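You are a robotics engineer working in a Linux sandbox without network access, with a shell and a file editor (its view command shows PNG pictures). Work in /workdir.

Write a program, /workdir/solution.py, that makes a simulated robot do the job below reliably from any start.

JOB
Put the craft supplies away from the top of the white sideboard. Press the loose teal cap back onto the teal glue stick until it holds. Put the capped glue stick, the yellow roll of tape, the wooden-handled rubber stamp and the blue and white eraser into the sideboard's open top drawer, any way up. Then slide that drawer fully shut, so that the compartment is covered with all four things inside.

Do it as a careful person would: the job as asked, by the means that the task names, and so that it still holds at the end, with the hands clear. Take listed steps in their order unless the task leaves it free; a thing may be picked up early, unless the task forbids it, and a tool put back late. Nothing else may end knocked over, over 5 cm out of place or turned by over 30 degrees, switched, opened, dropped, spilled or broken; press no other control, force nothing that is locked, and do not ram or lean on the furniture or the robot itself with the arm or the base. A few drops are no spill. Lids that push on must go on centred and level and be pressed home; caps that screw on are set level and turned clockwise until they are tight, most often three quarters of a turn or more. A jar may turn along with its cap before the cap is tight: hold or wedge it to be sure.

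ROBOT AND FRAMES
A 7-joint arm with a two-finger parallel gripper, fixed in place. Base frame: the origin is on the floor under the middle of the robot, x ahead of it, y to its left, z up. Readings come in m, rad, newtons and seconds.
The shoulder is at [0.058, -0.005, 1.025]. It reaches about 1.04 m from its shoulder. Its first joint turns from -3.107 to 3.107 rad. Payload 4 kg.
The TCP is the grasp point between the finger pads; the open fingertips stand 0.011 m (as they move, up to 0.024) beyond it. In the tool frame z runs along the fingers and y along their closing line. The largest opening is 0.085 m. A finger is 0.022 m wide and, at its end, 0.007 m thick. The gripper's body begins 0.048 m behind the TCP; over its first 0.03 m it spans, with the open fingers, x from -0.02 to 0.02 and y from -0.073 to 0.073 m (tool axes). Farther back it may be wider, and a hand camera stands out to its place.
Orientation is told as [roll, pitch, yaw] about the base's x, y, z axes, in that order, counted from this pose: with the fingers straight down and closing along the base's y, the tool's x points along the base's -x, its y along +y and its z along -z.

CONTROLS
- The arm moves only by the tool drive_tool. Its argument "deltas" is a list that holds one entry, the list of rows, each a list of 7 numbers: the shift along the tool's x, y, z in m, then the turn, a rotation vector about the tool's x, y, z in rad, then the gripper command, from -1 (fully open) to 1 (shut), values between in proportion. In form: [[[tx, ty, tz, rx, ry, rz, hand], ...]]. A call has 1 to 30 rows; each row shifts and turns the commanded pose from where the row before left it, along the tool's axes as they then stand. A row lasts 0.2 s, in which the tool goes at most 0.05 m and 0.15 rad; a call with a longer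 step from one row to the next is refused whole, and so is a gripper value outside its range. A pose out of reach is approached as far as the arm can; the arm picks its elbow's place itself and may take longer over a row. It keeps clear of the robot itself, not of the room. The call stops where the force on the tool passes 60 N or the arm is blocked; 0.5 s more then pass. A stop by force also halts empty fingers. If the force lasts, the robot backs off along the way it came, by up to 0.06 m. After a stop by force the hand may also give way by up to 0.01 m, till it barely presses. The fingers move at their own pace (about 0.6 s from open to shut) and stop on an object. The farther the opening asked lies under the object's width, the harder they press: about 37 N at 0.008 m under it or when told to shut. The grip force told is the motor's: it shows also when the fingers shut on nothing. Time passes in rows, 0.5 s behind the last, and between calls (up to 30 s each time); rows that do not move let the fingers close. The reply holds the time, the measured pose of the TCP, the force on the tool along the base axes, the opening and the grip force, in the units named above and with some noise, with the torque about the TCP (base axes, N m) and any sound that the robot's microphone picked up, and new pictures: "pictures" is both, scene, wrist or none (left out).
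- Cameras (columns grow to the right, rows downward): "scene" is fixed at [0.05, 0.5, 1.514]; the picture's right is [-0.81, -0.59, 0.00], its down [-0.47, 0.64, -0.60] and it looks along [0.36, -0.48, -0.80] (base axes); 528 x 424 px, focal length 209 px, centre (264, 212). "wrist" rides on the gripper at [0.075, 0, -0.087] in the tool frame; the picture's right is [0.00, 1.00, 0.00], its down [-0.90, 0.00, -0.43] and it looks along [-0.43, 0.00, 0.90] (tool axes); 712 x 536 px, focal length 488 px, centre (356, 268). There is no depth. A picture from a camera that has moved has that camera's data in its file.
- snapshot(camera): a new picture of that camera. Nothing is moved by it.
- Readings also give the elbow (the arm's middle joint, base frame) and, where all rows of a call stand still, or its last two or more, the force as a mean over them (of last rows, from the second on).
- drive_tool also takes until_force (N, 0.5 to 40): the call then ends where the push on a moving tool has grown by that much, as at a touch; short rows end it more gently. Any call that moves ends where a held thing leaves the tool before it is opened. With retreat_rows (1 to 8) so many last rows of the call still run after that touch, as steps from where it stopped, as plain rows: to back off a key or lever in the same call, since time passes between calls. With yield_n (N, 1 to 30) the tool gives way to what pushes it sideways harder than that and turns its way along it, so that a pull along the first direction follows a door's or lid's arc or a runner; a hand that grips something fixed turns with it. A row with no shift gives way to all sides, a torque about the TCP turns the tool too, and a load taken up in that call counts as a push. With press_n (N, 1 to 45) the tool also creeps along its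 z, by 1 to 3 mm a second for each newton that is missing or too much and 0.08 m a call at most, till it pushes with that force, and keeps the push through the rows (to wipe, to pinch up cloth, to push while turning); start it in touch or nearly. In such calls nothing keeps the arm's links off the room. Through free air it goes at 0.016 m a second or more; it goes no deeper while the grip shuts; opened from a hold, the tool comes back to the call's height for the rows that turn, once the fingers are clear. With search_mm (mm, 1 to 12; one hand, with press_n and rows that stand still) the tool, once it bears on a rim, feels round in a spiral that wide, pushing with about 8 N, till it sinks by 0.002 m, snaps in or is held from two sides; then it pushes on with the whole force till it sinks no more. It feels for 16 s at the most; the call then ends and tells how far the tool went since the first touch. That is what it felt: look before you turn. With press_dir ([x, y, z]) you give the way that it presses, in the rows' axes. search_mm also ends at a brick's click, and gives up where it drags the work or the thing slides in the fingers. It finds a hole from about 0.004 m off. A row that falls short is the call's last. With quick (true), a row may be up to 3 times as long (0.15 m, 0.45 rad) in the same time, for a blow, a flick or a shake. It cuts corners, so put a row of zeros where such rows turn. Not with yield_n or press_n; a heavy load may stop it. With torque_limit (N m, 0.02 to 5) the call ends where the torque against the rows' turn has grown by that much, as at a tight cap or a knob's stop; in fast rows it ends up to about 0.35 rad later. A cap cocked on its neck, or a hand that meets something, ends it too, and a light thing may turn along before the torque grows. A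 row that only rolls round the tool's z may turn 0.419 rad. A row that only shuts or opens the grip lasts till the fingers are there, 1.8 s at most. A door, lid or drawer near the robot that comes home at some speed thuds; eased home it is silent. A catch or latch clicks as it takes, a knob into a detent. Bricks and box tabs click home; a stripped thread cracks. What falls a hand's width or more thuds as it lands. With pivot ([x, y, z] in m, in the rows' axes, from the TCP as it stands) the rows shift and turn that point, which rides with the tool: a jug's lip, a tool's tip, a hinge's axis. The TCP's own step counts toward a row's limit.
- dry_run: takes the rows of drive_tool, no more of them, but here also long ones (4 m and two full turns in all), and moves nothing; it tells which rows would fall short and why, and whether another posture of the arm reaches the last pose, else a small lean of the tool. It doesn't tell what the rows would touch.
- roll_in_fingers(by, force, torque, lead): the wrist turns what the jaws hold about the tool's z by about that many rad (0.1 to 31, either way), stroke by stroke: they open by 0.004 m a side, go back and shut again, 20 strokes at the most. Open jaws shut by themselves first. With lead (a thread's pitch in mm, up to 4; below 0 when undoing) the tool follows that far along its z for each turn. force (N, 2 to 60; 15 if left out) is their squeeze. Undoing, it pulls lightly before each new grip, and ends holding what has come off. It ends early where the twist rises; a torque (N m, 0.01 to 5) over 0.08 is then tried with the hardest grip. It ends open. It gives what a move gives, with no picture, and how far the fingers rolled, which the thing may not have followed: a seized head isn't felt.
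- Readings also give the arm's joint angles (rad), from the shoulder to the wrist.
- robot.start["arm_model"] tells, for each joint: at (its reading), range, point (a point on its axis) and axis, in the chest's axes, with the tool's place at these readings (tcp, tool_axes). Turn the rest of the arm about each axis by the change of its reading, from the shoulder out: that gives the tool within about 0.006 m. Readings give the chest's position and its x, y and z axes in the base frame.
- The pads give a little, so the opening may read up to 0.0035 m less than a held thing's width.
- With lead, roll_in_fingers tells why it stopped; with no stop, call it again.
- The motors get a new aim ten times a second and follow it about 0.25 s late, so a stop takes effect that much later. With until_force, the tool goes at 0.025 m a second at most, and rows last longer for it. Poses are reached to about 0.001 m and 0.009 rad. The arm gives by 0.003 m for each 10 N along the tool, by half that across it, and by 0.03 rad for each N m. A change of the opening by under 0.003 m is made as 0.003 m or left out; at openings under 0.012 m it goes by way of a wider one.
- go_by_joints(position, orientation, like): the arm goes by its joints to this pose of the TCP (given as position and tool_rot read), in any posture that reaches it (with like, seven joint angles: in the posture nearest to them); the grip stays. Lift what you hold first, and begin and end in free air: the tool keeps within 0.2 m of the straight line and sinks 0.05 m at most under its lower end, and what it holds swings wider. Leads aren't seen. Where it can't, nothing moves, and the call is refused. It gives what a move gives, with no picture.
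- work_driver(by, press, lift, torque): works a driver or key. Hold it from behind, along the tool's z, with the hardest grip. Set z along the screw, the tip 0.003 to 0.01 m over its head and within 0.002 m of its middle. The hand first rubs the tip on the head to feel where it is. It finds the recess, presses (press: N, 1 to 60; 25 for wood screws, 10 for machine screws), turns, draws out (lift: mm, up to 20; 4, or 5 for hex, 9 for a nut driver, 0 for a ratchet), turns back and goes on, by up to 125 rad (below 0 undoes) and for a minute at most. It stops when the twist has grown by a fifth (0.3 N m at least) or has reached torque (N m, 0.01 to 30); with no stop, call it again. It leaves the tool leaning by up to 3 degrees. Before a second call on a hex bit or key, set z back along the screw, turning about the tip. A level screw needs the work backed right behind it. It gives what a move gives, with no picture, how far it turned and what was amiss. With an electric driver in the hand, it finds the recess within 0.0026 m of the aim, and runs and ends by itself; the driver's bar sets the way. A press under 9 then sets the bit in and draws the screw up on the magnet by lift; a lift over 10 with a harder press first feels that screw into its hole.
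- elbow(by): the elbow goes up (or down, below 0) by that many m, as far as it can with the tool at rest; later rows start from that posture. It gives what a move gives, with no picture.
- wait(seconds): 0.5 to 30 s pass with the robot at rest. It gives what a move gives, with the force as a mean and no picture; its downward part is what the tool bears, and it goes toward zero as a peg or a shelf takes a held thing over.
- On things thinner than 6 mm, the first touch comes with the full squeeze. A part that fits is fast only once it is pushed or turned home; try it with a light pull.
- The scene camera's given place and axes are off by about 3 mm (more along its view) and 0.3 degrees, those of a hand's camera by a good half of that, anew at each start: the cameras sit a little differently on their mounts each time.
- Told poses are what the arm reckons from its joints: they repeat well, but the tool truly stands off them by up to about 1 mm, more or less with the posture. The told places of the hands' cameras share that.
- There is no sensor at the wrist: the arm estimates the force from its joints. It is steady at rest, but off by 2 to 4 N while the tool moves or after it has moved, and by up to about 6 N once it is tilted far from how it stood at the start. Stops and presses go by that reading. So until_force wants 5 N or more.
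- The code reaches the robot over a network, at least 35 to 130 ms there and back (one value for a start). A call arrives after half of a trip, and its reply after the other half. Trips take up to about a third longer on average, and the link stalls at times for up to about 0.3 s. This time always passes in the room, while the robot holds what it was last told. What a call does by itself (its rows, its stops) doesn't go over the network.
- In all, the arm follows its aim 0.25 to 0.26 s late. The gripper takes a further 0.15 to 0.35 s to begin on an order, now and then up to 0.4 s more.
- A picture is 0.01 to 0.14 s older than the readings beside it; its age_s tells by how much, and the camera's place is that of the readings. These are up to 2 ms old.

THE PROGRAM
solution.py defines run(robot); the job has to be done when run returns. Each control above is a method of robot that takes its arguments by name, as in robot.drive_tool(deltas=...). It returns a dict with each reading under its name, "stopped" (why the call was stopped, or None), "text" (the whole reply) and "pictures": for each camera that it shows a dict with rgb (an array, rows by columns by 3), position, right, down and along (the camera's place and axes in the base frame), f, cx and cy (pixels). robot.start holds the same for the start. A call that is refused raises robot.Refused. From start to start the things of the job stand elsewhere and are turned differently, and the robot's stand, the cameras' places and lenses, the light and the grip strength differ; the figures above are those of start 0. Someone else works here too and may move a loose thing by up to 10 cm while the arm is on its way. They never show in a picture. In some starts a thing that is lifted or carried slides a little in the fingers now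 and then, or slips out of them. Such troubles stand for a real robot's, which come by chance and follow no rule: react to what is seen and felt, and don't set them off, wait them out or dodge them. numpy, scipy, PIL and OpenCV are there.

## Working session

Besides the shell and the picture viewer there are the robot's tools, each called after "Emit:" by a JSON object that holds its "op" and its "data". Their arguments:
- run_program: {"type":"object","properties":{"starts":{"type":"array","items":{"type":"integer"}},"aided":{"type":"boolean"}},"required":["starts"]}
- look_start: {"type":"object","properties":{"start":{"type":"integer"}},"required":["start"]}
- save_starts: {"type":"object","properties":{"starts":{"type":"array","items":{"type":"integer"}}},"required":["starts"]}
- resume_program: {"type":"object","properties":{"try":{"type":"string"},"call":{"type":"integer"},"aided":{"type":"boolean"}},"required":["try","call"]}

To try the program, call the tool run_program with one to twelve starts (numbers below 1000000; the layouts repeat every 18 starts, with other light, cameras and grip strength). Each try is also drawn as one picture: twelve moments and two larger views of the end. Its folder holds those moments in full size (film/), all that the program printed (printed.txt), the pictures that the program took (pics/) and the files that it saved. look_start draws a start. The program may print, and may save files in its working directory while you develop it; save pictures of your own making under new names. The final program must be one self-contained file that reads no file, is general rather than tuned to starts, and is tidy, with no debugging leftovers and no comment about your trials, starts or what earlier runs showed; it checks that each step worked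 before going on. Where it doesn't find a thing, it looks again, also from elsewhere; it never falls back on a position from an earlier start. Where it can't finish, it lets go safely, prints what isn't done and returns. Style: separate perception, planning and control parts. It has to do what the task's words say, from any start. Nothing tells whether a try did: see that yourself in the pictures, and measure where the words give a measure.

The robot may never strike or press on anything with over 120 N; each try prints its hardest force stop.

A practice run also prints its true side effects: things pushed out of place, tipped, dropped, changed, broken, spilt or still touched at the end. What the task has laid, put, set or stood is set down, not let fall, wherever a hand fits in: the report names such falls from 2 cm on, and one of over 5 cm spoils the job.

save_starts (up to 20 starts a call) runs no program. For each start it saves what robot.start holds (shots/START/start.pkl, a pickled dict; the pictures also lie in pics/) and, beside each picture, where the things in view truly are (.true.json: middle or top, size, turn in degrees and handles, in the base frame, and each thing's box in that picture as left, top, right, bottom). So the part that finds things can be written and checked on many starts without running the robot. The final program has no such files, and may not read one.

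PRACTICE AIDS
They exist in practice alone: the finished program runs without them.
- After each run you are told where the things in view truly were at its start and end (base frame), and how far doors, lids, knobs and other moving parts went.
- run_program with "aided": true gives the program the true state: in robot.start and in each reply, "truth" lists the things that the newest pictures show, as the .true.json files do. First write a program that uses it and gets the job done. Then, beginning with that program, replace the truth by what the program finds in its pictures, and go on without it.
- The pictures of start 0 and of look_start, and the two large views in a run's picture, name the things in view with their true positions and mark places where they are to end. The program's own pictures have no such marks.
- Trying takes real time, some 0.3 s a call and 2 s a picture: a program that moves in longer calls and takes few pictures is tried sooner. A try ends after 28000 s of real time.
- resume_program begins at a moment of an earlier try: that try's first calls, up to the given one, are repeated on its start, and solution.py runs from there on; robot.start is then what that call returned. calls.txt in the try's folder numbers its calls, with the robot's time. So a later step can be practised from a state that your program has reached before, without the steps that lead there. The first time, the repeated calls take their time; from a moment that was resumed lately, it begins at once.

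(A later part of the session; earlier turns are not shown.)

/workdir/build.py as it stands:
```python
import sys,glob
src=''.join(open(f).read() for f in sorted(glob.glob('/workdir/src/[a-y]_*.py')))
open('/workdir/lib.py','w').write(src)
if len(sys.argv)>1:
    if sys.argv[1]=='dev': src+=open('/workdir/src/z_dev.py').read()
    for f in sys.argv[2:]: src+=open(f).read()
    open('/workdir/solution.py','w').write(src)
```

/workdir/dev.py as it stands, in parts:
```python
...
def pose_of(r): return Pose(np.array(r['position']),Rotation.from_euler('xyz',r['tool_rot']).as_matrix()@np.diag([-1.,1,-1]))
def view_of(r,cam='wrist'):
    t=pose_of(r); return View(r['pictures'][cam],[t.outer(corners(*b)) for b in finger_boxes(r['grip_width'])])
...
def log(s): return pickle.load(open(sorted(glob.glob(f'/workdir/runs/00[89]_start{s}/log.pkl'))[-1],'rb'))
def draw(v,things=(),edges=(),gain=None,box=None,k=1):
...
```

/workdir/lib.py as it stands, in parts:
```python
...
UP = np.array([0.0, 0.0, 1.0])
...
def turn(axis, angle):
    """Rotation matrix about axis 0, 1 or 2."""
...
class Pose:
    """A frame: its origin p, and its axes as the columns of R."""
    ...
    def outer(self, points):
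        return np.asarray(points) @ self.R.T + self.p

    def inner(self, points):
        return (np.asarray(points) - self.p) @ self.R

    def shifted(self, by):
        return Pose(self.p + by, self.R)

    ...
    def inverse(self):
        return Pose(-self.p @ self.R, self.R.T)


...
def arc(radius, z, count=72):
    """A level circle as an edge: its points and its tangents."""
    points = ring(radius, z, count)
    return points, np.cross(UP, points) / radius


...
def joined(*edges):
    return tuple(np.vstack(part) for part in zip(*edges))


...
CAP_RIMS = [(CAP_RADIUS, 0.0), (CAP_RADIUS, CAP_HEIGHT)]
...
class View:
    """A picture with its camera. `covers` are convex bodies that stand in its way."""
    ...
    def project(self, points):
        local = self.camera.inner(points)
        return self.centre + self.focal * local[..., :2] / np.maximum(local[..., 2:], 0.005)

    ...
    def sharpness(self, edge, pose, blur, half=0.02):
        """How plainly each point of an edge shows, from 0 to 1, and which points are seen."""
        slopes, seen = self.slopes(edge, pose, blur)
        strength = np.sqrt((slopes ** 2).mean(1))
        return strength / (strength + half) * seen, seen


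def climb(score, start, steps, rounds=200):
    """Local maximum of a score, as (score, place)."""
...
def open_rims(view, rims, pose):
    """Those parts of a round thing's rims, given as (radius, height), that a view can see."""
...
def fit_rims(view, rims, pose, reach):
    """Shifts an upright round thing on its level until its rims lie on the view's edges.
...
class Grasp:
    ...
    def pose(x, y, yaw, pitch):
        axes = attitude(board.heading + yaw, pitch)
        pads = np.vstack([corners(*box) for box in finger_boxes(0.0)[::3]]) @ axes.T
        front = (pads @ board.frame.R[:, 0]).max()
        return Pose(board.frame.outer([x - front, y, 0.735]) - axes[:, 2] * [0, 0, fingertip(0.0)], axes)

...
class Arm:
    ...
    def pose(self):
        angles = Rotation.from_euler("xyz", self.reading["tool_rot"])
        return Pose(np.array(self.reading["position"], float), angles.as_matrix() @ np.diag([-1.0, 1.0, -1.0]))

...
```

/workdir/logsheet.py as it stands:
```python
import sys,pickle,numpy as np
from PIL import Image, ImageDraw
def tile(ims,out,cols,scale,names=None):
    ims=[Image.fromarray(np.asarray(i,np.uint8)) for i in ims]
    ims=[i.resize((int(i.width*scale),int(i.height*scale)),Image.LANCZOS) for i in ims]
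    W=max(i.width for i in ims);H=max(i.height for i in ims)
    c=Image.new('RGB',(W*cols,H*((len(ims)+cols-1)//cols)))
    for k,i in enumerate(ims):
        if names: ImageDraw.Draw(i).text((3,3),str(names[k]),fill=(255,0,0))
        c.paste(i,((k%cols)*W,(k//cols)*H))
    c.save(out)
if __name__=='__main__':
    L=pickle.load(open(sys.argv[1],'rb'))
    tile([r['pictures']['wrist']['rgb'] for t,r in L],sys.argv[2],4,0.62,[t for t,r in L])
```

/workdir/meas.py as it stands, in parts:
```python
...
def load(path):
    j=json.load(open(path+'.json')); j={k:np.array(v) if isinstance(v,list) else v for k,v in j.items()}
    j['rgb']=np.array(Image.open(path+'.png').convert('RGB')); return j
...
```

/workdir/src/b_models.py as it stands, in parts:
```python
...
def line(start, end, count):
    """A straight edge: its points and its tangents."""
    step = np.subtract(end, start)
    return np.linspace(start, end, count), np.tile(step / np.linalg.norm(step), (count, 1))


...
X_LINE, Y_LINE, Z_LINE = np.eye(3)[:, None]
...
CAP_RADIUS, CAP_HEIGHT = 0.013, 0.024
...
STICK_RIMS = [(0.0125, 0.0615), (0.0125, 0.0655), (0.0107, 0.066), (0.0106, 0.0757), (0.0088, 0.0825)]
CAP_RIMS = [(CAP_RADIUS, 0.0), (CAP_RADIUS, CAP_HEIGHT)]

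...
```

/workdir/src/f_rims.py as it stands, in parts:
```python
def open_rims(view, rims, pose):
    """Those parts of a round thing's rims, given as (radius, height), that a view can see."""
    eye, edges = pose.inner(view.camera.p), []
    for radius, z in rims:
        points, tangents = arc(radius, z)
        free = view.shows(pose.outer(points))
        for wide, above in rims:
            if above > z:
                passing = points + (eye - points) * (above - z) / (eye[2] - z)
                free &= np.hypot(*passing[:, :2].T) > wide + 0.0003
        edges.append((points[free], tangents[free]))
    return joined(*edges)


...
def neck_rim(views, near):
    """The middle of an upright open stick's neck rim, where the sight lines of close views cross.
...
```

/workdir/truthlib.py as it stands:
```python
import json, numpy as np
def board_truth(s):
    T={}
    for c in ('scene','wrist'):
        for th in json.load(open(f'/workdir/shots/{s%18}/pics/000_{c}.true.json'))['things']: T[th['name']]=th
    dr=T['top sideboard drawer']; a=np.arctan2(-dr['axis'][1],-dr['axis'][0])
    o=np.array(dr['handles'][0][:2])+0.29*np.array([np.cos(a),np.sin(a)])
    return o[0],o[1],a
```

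```bash
cd /workdir && cat > t7.py <<'EOF'
from dev import *
for run in sys.argv[1:]:
    L=pickle.load(open(f'runs/{run}/log.pkl','rb'))
    i0=next(i for i,(n,r) in enumerate(L) if r['grip_width']<0.03 and r['grasp_force']>10)
    r=L[i0][1]; v=View(r['pictures']['wrist']); tp=pose_of(r)
    c=[t for t in r['truth'] if t['name']=='glue stick cap'][0]
    st,sc=fit_rims(v,CAP_RIMS,Pose(np.array([*c['centre'][:2],0.8]),np.eye(3)),0.005)
    inh=tp.inverse()@st; print(run,'grip',round(sc,2))
    def fit3(v,pose):
        edge=open_rims(v,CAP_RIMS,pose)
        best=max((climb(lambda by:v.sharpness(edge,pose.shifted(by),1.0,0.04)[0].mean(),b,0.0004) for b in [np.zeros(3)]),key=lambda p:p[0])
        return best
    for n,r in L[i0:]:
        v=View(r['pictures']['wrist']); tp=pose_of(r); pose=tp@inh
        ey=tp.R[:,1]; E=np.array([np.cross(UP,ey),ey,UP])
        f,sc=fit_rims(v,CAP_RIMS,pose,0.004); s3,by=fit3(v,f)
        c=[t for t in r.get('truth',[]) if t['name']=='glue stick cap']
        print(n,np.round(E@(f.p-pose.p)*1e3,2)[:2],round(sc,2),'3d',np.round(E@(f.p+by-pose.p)*1e3,2),round(s3,2),c and c[0]['tilt'],end=' | ' )
        if n%2==0: print()
    print()
EOF
python t7.py 016_start1 016_start2 2>&1 | sed 's/  */ /g' | cut -c1-400 | head -40
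```

```text
016_start1 grip 0.52
12 [0. 0.] 0.52 3d [-1.83 -0.25 -3.61] 0.72 0 | 
13 [-0.29 0.23] 0.55 3d [-1.77 0.09 -3.17] 0.68 0 | 14 [-0.46 0.22] 0.61 3d [-1.84 0.14 -2.8 ] 0.72 0 | 
24 [-0.71 0.05] 0.57 3d [-1.93 -0.13 -2.73] 0.69 0 | 
25 [-0.37 0.28] 0.59 3d [-1.84 0.19 -2.96] 0.72 0 | 35 [-0.36 0.36] 0.6 3d [-1.87 0.28 -3.09] 0.72 0 | 36 [-0.75 0.22] 0.57 3d [-2.11 0.15 -2.88] 0.69 0 | 
46 [-0.34 0.56] 0.56 3d [-1.85 0.41 -3.15] 0.7 0 | 
47 [-0.21 0.48] 0.6 3d [-1.67 0.37 -2.94] 0.72 0 | 57 [-0.55 0.45] 0.56 3d [-2. 0.26 -3.24] 0.69 0 | 58 [-0.38 0.21] 0.61 3d [-1.68 0.16 -2.7 ] 0.72 0 | 
68 [-0.5 0.21] 0.62 3d [-1.84 0.17 -2.75] 0.72 0 | 
69 [-0.3 0.46] 0.56 3d [-1.72 0.19 -3.13] 0.69 0 | 79 [-0.47 0.2 ] 0.56 3d [-1.87 -0.02 -3.04] 0.69 0 | 80 [-1.43 0.45] 0.58 3d [-2.94 0.22 -3.07] 0.72 0 | 
90 [-1.19 0.39] 0.58 3d [-2.89 0.14 -3.41] 0.72 0 | 
91 [-1.52 0.28] 0.57 3d [-2.83 0.01 -2.86] 0.68 0 | 101 [-1.76 0.37] 0.6 3d [-3.36 0.12 -3.2 ] 0.71 0 | 102 [-1.58 0.71] 0.54 3d [-3.23 0.23 -3.66] 0.67 0 | 
112 [-1.85 0.21] 0.58 3d [-3.36 -0.01 -3.19] 0.67 0 | 
113 [-1.76 0.54] 0.56 3d [-3.56 0.21 -3.72] 0.71 0 | 123 [-1.73 0.27] 0.57 3d [-3.35 0.01 -3.38] 0.71 0 | 124 [-2.11 0.58] 0.55 3d [-3.66 0.23 -3.46] 0.67 0 | 

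016_start2 grip 0.47
11 [0.09 0.1 ] 0.47 3d [-2.22 0.57 -5.71] 0.64 1 | 12 [-1.71 1.14] 0.52 3d [-2.92 0.58 -4.89] 0.72 1 | 
13 [-2.1 0.89] 0.51 3d [-3.05 0.26 -4.68] 0.67 1 | 23 [-1.95 1.24] 0.5 3d [-2.92 0.65 -4.78] 0.67 1 | 24 [-2.05 -0.04] 0.52 3d [-3.21 0.45 -5.22] 0.72 1 | 
34 [-1.7 1.35] 0.51 3d [-2.89 0.74 -5.31] 0.72 1 | 
35 [-1.95 1.1 ] 0.5 3d [-2.87 0.69 -4.64] 0.67 1 | 45 [-1.79 0.91] 0.51 3d [-2.71 0.41 -5.05] 0.67 1 | 46 [-1.72 1.32] 0.51 3d [-2.94 0.69 -5.4 ] 0.72 1 | 
56 [-2.07 1.02] 0.53 3d [-4.93 0.56 -6.54] 0.71 4 | 
57 [-1.78 0.48] 0.56 3d [-2.5 0.7 -2.34] 0.59 4 | 67 [-2.19 0.56] 0.59 3d [-2.29 0.55 -0.38] 0.59 5 | 68 [-2.27 0.65] 0.55 3d [-2.33 0.64 -0.16] 0.55 5 | 
78 [-2.07 0.6 ] 0.55 3d [-2.21 0.59 -0.43] 0.55 5 | 
79 [-2.29 0.72] 0.59 3d [-2.43 0.73 -0.49] 0.6 5 | 89 [-3.42 0.71] 0.53 3d [-3.07 0.81 0.97] 0.53 6 | 90 [-4.51 0.88] 0.53 3d [-6.04 0.65 -3.62] 0.62 6 | 
100 [-3.61 1.11] 0.52 3d [-3.12 1.28 1.34] 0.53 6 | 
101 [-4.23 0.98] 0.52 3d [-5.77 0.76 -3.58] 0.62 6 | 111 [-3.73 0.44] 0.54 3d [-3.26 0.43 1.39] 0.56 6 | 112 [-3.37 0.92] 0.53 3d [-2.74 0.67 2.04] 0.56 6 | 
122 [-3.54 1.16] 0.56 3d [-3.08 0.86 1.72] 0.59 6 | 
123 [-3.66 0.38] 0.54 3d [-3.23 0.41 1.29] 0.56 6 | 
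```

```bash
cd /workdir && cat > t8.py <<'EOF'
from dev import *
ims=[]
for run in ['016_start1','016_start2','012_start3','012_start5']:
    L=pickle.load(open(f'runs/{run}/log.pkl','rb'))
    i0=next(i for i,(n,r) in enumerate(L) if r['grip_width']<0.03 and r['grasp_force']>10)
    for n,r in L[i0:i0+2]:
        v=View(r['pictures']['wrist'])
        x,y=v.project(pose_of(r).outer([0,0,0.015])).astype(int)
        ims.append(draw(v,box=(x-70,y-90,x+70,y+80),k=3,gain=330/np.percentile(v.rgb,98)))
tile(ims,'v/a.png',4,1,['']*8)
EOF
python t8.py
```

```text
(no output)
```

View /workdir/v/a.png

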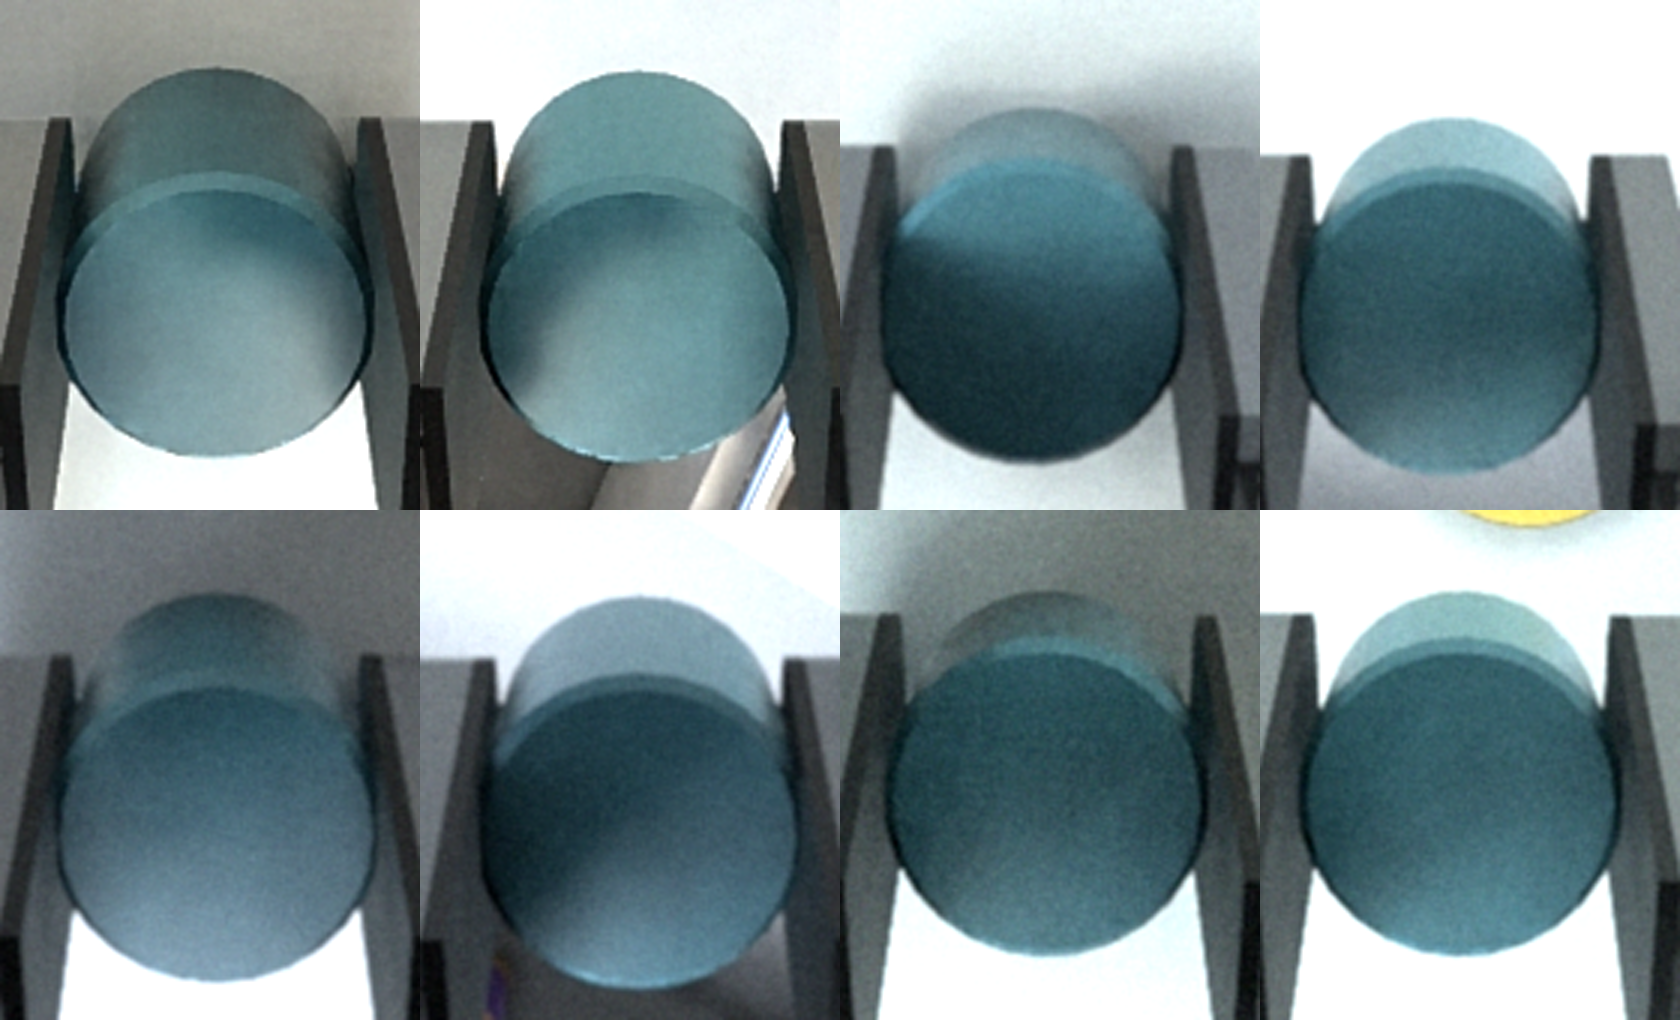

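```bash
cd /workdir && cat > t9.py <<'EOF'
from dev import *
V=[]
for run in ['016_start1','016_start2','012_start3','012_start4','012_start5','012_start6','011_start0']:
    L=pickle.load(open(f'runs/{run}/log.pkl','rb'))
    i0=next(i for i,(n,r) in enumerate(L) if r['grip_width']<0.03 and r['grasp_force']>10)
    r=L[i0][1]; tp=pose_of(r)
    c=[t for t in r['truth'] if t['name']=='glue stick cap'][0]
    inh=tp.inverse()@Pose(np.array([*c['centre'][:2],0.8]),np.eye(3))
    for n,r in L[i0:i0+3]:
        v=View(r['pictures']['wrist']); pose=pose_of(r)@inh
        V.append((run,n,v,pose,pose_of(r)))
def edge_of(v,pose,sh):
    eye=pose.inner(v.camera.p); E=[]
    for (rad,z),lim in zip(sh,(0.25,0.0,-2)):
        P,T=arc(rad,z); d=eye[:2]/np.linalg.norm(eye[:2]); k=(P[:,:2]@d/rad>lim+0.3); E.append((P[k],T[k]))
    return joined(*E)
for run,n,v,pose,tp in V:
    sh=[(0.013,0),(0.013,0.0228),(0.0123,0.024)]
    pose,_=fit_rims(v,sh,pose,0.004)
    def f(x):
        sh=[(0.013,0),(0.013,0.0228+x[3]),(0.0123+x[4],0.024)]
        return v.sharpness(edge_of(v,pose,sh),pose.shifted(x[:3]),0.8,0.04)[0].mean()
    x=np.zeros(5)
    for k in range(3): s,x=climb(f,x,np.array([3,3,6,3,2])*1e-4,400)
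    ey=tp.R[:,1]; E=np.array([np.cross(UP,ey),ey,UP])
    print(run,n,round(s,2),'dz',round(x[2]*1e3,2),'z1',round(22.8+x[3]*1e3,2),'r2',round(12.3+x[4]*1e3,2),'foot',np.round(tp.inner(pose.p+x[:3])*1e3,2))
EOF
python t9.py
```

```text
016_start1 12 0.69 dz -0.33 z1 23.02 r2 11.96 foot [-1.7   0.24 28.8 ]
016_start1 13 0.65 dz -0.08 z1 23.06 r2 11.94 foot [-1.61  0.59 28.55]
016_start1 14 0.67 dz 0.12 z1 22.99 r2 11.93 foot [-1.72  0.61 28.34]
016_start2 11 0.61 dz -5.1 z1 24.17 r2 12.94 foot [-8.97 -1.94 33.14]
016_start2 12 0.66 dz -0.41 z1 22.53 r2 11.97 foot [-7.54 -2.04 28.67]
016_start2 13 0.64 dz -0.46 z1 22.43 r2 11.97 foot [-7.72 -2.32 28.66]
012_start3 12 0.6 dz 2.71 z1 22.26 r2 11.97 foot [-1.98  0.27 25.82]
012_start3 13 0.7 dz 3.4 z1 22.51 r2 12.08 foot [-2.07  0.54 25.08]
012_start3 14 0.68 dz 3.3 z1 22.82 r2 12.01 foot [-2.28  0.46 25.14]
012_start4 11 0.61 dz -0.72 z1 23.25 r2 11.93 foot [-5.35  1.59 29.57]
012_start4 12 0.75 dz -1.49 z1 22.56 r2 12.0 foot [-5.74  1.54 30.25]
012_start4 13 0.72 dz -1.02 z1 22.65 r2 11.99 foot [-5.44  1.9  29.86]
012_start5 11 0.62 dz 1.65 z1 22.48 r2 11.98 foot [-2.88 -0.49 27.42]
012_start5 12 0.73 dz 1.32 z1 22.35 r2 12.01 foot [-3.07 -1.   27.7 ]
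012_start5 13 0.73 dz 1.2 z1 22.56 r2 12.0 foot [-3.12 -0.68 27.81]
012_start6 12 0.65 dz 0.81 z1 23.31 r2 11.9 foot [-6.47 -1.35 27.55]
012_start6 13 0.76 dz 0.37 z1 23.01 r2 11.96 foot [-6.49 -0.97 28.01]
012_start6 14 0.77 dz 0.23 z1 23.27 r2 11.93 foot [-6.96 -0.92 27.98]
011_start0 11 0.64 dz 2.85 z1 21.8 r2 11.99 foot [-6.05 -0.31 27.33]
011_start0 12 0.72 dz 3.26 z1 21.41 r2 12.01 foot [-5.46 -0.39 27.16]
011_start0 13 0.73 dz 3.33 z1 21.14 r2 12.02 foot [-5.72 -0.37 26.96]
```

```bash
cd /workdir && python - <<'EOF'
import re
p='src/b_models.py'; s=open(p).read()
s=s.replace("CAP_RIMS = [(CAP_RADIUS, 0.0), (CAP_RADIUS, CAP_HEIGHT)]","CAP_RIMS = [(CAP_RADIUS, 0.0), (CAP_RADIUS, CAP_HEIGHT - 0.001), (CAP_RADIUS - 0.001, CAP_HEIGHT)]")
open(p,'w').write(s)
p='src/f_rims.py'; s=open(p).read()
s=s.replace("free &= np.hypot(*passing[:, :2].T) > wide + 0.0003","free &= np.hypot(*passing[:, :2].T) > wide + 0.0003")
s+='''

def fit_held_cap(views, mount, guess):
    """The cap's pose in the tool frame, from views of a camera mounted so, and how plainly its rims show.
    Between the pads it can slide, and swing about their closing line."""
    tools = [view.camera @ mount.inverse() for view in views]
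    top = guess.outer([0, 0, CAP_HEIGHT])
    sight = (top - mount.p) / np.linalg.norm(top - mount.p)

    def placed(across, aside, along, swing):
        axes = turn(1, swing) @ guess.R
        return Pose(top + across * np.cross(Y_LINE[0], sight) + aside * Y_LINE[0] + along * sight
                    - axes[:, 2] * CAP_HEIGHT, axes)

    def scorer(rims, pose, blur):
        edges = [open_rims(view, rims, tool @ pose) for view, tool in zip(views, tools)]
        return lambda by: sum(view.sharpness(edge, tool @ placed(*by), blur, 0.04)[0].sum() / max(len(edge[0]), 30)
                              for view, tool, edge in zip(views, tools, edges)) / len(views)

    score = scorer(CAP_RIMS[1:], guess, 1.4)
    grid = itertools.product(np.arange(-10, 11) * 0.0006, np.arange(-4, 5) * 0.0006, (-0.004, 0, 0.004, 0.008), [0.0])
    by = np.array(max(grid, key=score))
    score = scorer(CAP_RIMS, placed(*by), 1.0)
    fits = [climb(score, by + [0, 0, 0, swing], np.array([0.0003, 0.0003, 0.001, 0.02]))
            for swing in np.arange(-0.24, 0.25, 0.08)]
    plainness, by = max(fits, key=lambda fit: fit[0] - 0.1 * abs(fit[1][3]))
    return placed(*by), plainness
'''
open(p,'w').write(s)
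EOF
python build.py; cat > t9.py <<'EOF'
from dev import *
for run in sys.argv[1:]:
    L=pickle.load(open(f'runs/{run}/log.pkl','rb'))
    i0=next(i for i,(n,r) in enumerate(L) if r['grip_width']<0.03 and r['grasp_force']>10)
    r=L[i0][1]; tp=pose_of(r)
    c=[t for t in r['truth'] if t['name']=='glue stick cap'][0]
    inh=tp.inverse()@Pose(np.array([*c['centre'][:2],0.8]),np.eye(3))
    mount=tp.inverse()@View(r['pictures']['wrist']).camera
    print(run)
    i=i0+1
    while i+1<len(L):
        rs=[L[i][1],L[i+1][1]]
        if not all(0.02<r['grip_width']<0.03 and 0.91<r['position'][2]<0.94 for r in rs): i+=1; continue
        t0=time.time()
        pose,sc=fit_held_cap([View(r['pictures']['wrist']) for r in rs],mount,inh)
        tp=pose_of(rs[0]); ey=tp.R[:,1]; E=np.array([np.cross(UP,ey),ey,UP]); w=tp@pose
        tr={t['name']:t for t in rs[0]['truth']}
        st=tr.get('glue stick'); rim=st and neck_rim([view_of(r) for r in rs],Pose(np.array([*st['centre'][:2],0.8]),np.eye(3)))
        print(' ',L[i][0],round(sc,2),'foot',np.round(E@tp.R@(pose.p-inh.p)*1e3,2),'tilt',np.round(np.degrees(E@w.R[:,2])[:2],1),'true',tr.get('glue stick cap',{}).get('tilt'),'rim dz',None if rim is None else round(rim[2]*1e3-876,2),round(time.time()-t0,1))
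        i+=2 if i<i0+3 or 'start2' in run else 6
EOF
python t9.py 016_start1 016_start2 012_start3 012_start4 012_start5 012_start6 011_start0 015_start2
```

```text
016_start1
  13 0.7 foot [-0.12 -0.39 -1.39] tilt [ 0.2 -0.1] true 0 rim dz 0.62 1.0
  24 0.7 foot [-0.09 -0.38 -1.38] tilt [-0.  -0.1] true 0 rim dz 0.77 1.0
  57 0.69 foot [-0.12 -0.4  -1.43] tilt [ 0.1 -0.1] true 0 rim dz 0.53 1.1
  90 0.69 foot [-1.12 -0.41 -1.57] tilt [ 0.2 -0.1] true 0 rim dz 0.93 1.1
  123 0.67 foot [-1.53 -0.4  -1.75] tilt [ 0.  -0.1] true 0 rim dz 0.63 1.1
016_start2
  12 0.66 foot [-3.01 -0.98 -2.75] tilt [-0.1  0. ] true 1 rim dz -0.77 1.1
  23 0.66 foot [-2.98 -0.98 -2.79] tilt [-0.3 -0. ] true 1 rim dz -0.37 1.0
  34 0.66 foot [-2.98 -0.96 -2.73] tilt [0. 0.] true 1 rim dz -1.15 1.0
  45 0.66 foot [-2.97 -0.96 -2.85] tilt [-0.2 -0. ] true 1 rim dz -0.68 1.0
  56 0.66 foot [-4.34 -0.86 -0.9 ] tilt [3.4 0. ] true 4 rim dz -0.44 1.0
  67 0.66 foot [-5.1  -0.87 -0.55] tilt [4.9 0. ] true 5 rim dz -0.91 1.0
  78 0.66 foot [-7.84 -0.89 -1.11] tilt [11.3 -0. ] true 5 rim dz -0.69 1.0
  89 0.65 foot [-5.98 -0.84  1.44] tilt [ 5.4 -0. ] true 6 rim dz -0.86 1.0
  100 0.65 foot [-5.94 -0.87  1.52] tilt [ 5.3 -0. ] true 6 rim dz -0.49 1.0
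  111 0.65 foot [-5.95 -0.85  1.49] tilt [ 5.5 -0. ] true 6 rim dz -0.25 1.0
  122 0.66 foot [-5.97 -0.86  1.36] tilt [5.3 0. ] true 6 rim dz -0.33 1.0
012_start3
  13 0.68 foot [-1.32  0.65  2.44] tilt [0.2 0. ] true 0 rim dz 4.42 1.0
  22 0.54 foot [-0.81  0.55  6.34] tilt [-4. -0.] true 0 rim dz 4.04 0.9
012_start4
  12 0.76 foot [-0.59  1.34 -2.42] tilt [-0.1  0. ] true 0 rim dz 0.96 1.0
  21 0.75 foot [-0.68  1.36 -2.55] tilt [-0. -0.] true 0 rim dz 0.17 1.0
012_start5
  12 0.75 foot [ 1.6  -0.22  0.44] tilt [-0.1  0.1] true 0 rim dz 2.86 0.9
012_start6
  13 0.78 foot [ 1.11 -0.8  -1.47] tilt [-0.2 -0.1] true 0 rim dz 0.53 0.9
011_start0
  12 0.76 foot [-0.15  0.31  1.64] tilt [-0.1  0. ] true 0 rim dz 4.23 0.9
015_start2
  12 0.66 foot [-2.93 -1.72 -3.43] tilt [-0.2  0.1] true 0 rim dz -0.41 1.0
  26 0.52 foot [ -3.9   -1.74 -18.11] tilt [10.1  0.1] true 17 rim dz -0.7 0.9
  40 0.53 foot [ -3.07  -1.58 -10.89] tilt [9.8 0.1] true 15 rim dz -1.17 1.0
  54 0.53 foot [ -0.96  -1.96 -14.  ] tilt [9.2 0.1] true 12 rim dz -0.28 1.0
  68 0.72 foot [  1.14  -1.83 -16.44] tilt [7.4 0.1] true 15 rim dz -0.66 1.0
  77 0.63 foot [-6.02 -1.73 -3.7 ] tilt [0.  0.1] true 0 rim dz -0.31 1.0
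  86 0.51 foot [-0.58 -1.7  -4.32] tilt [-0.   0.1] true 90 rim dz None 1.0
```

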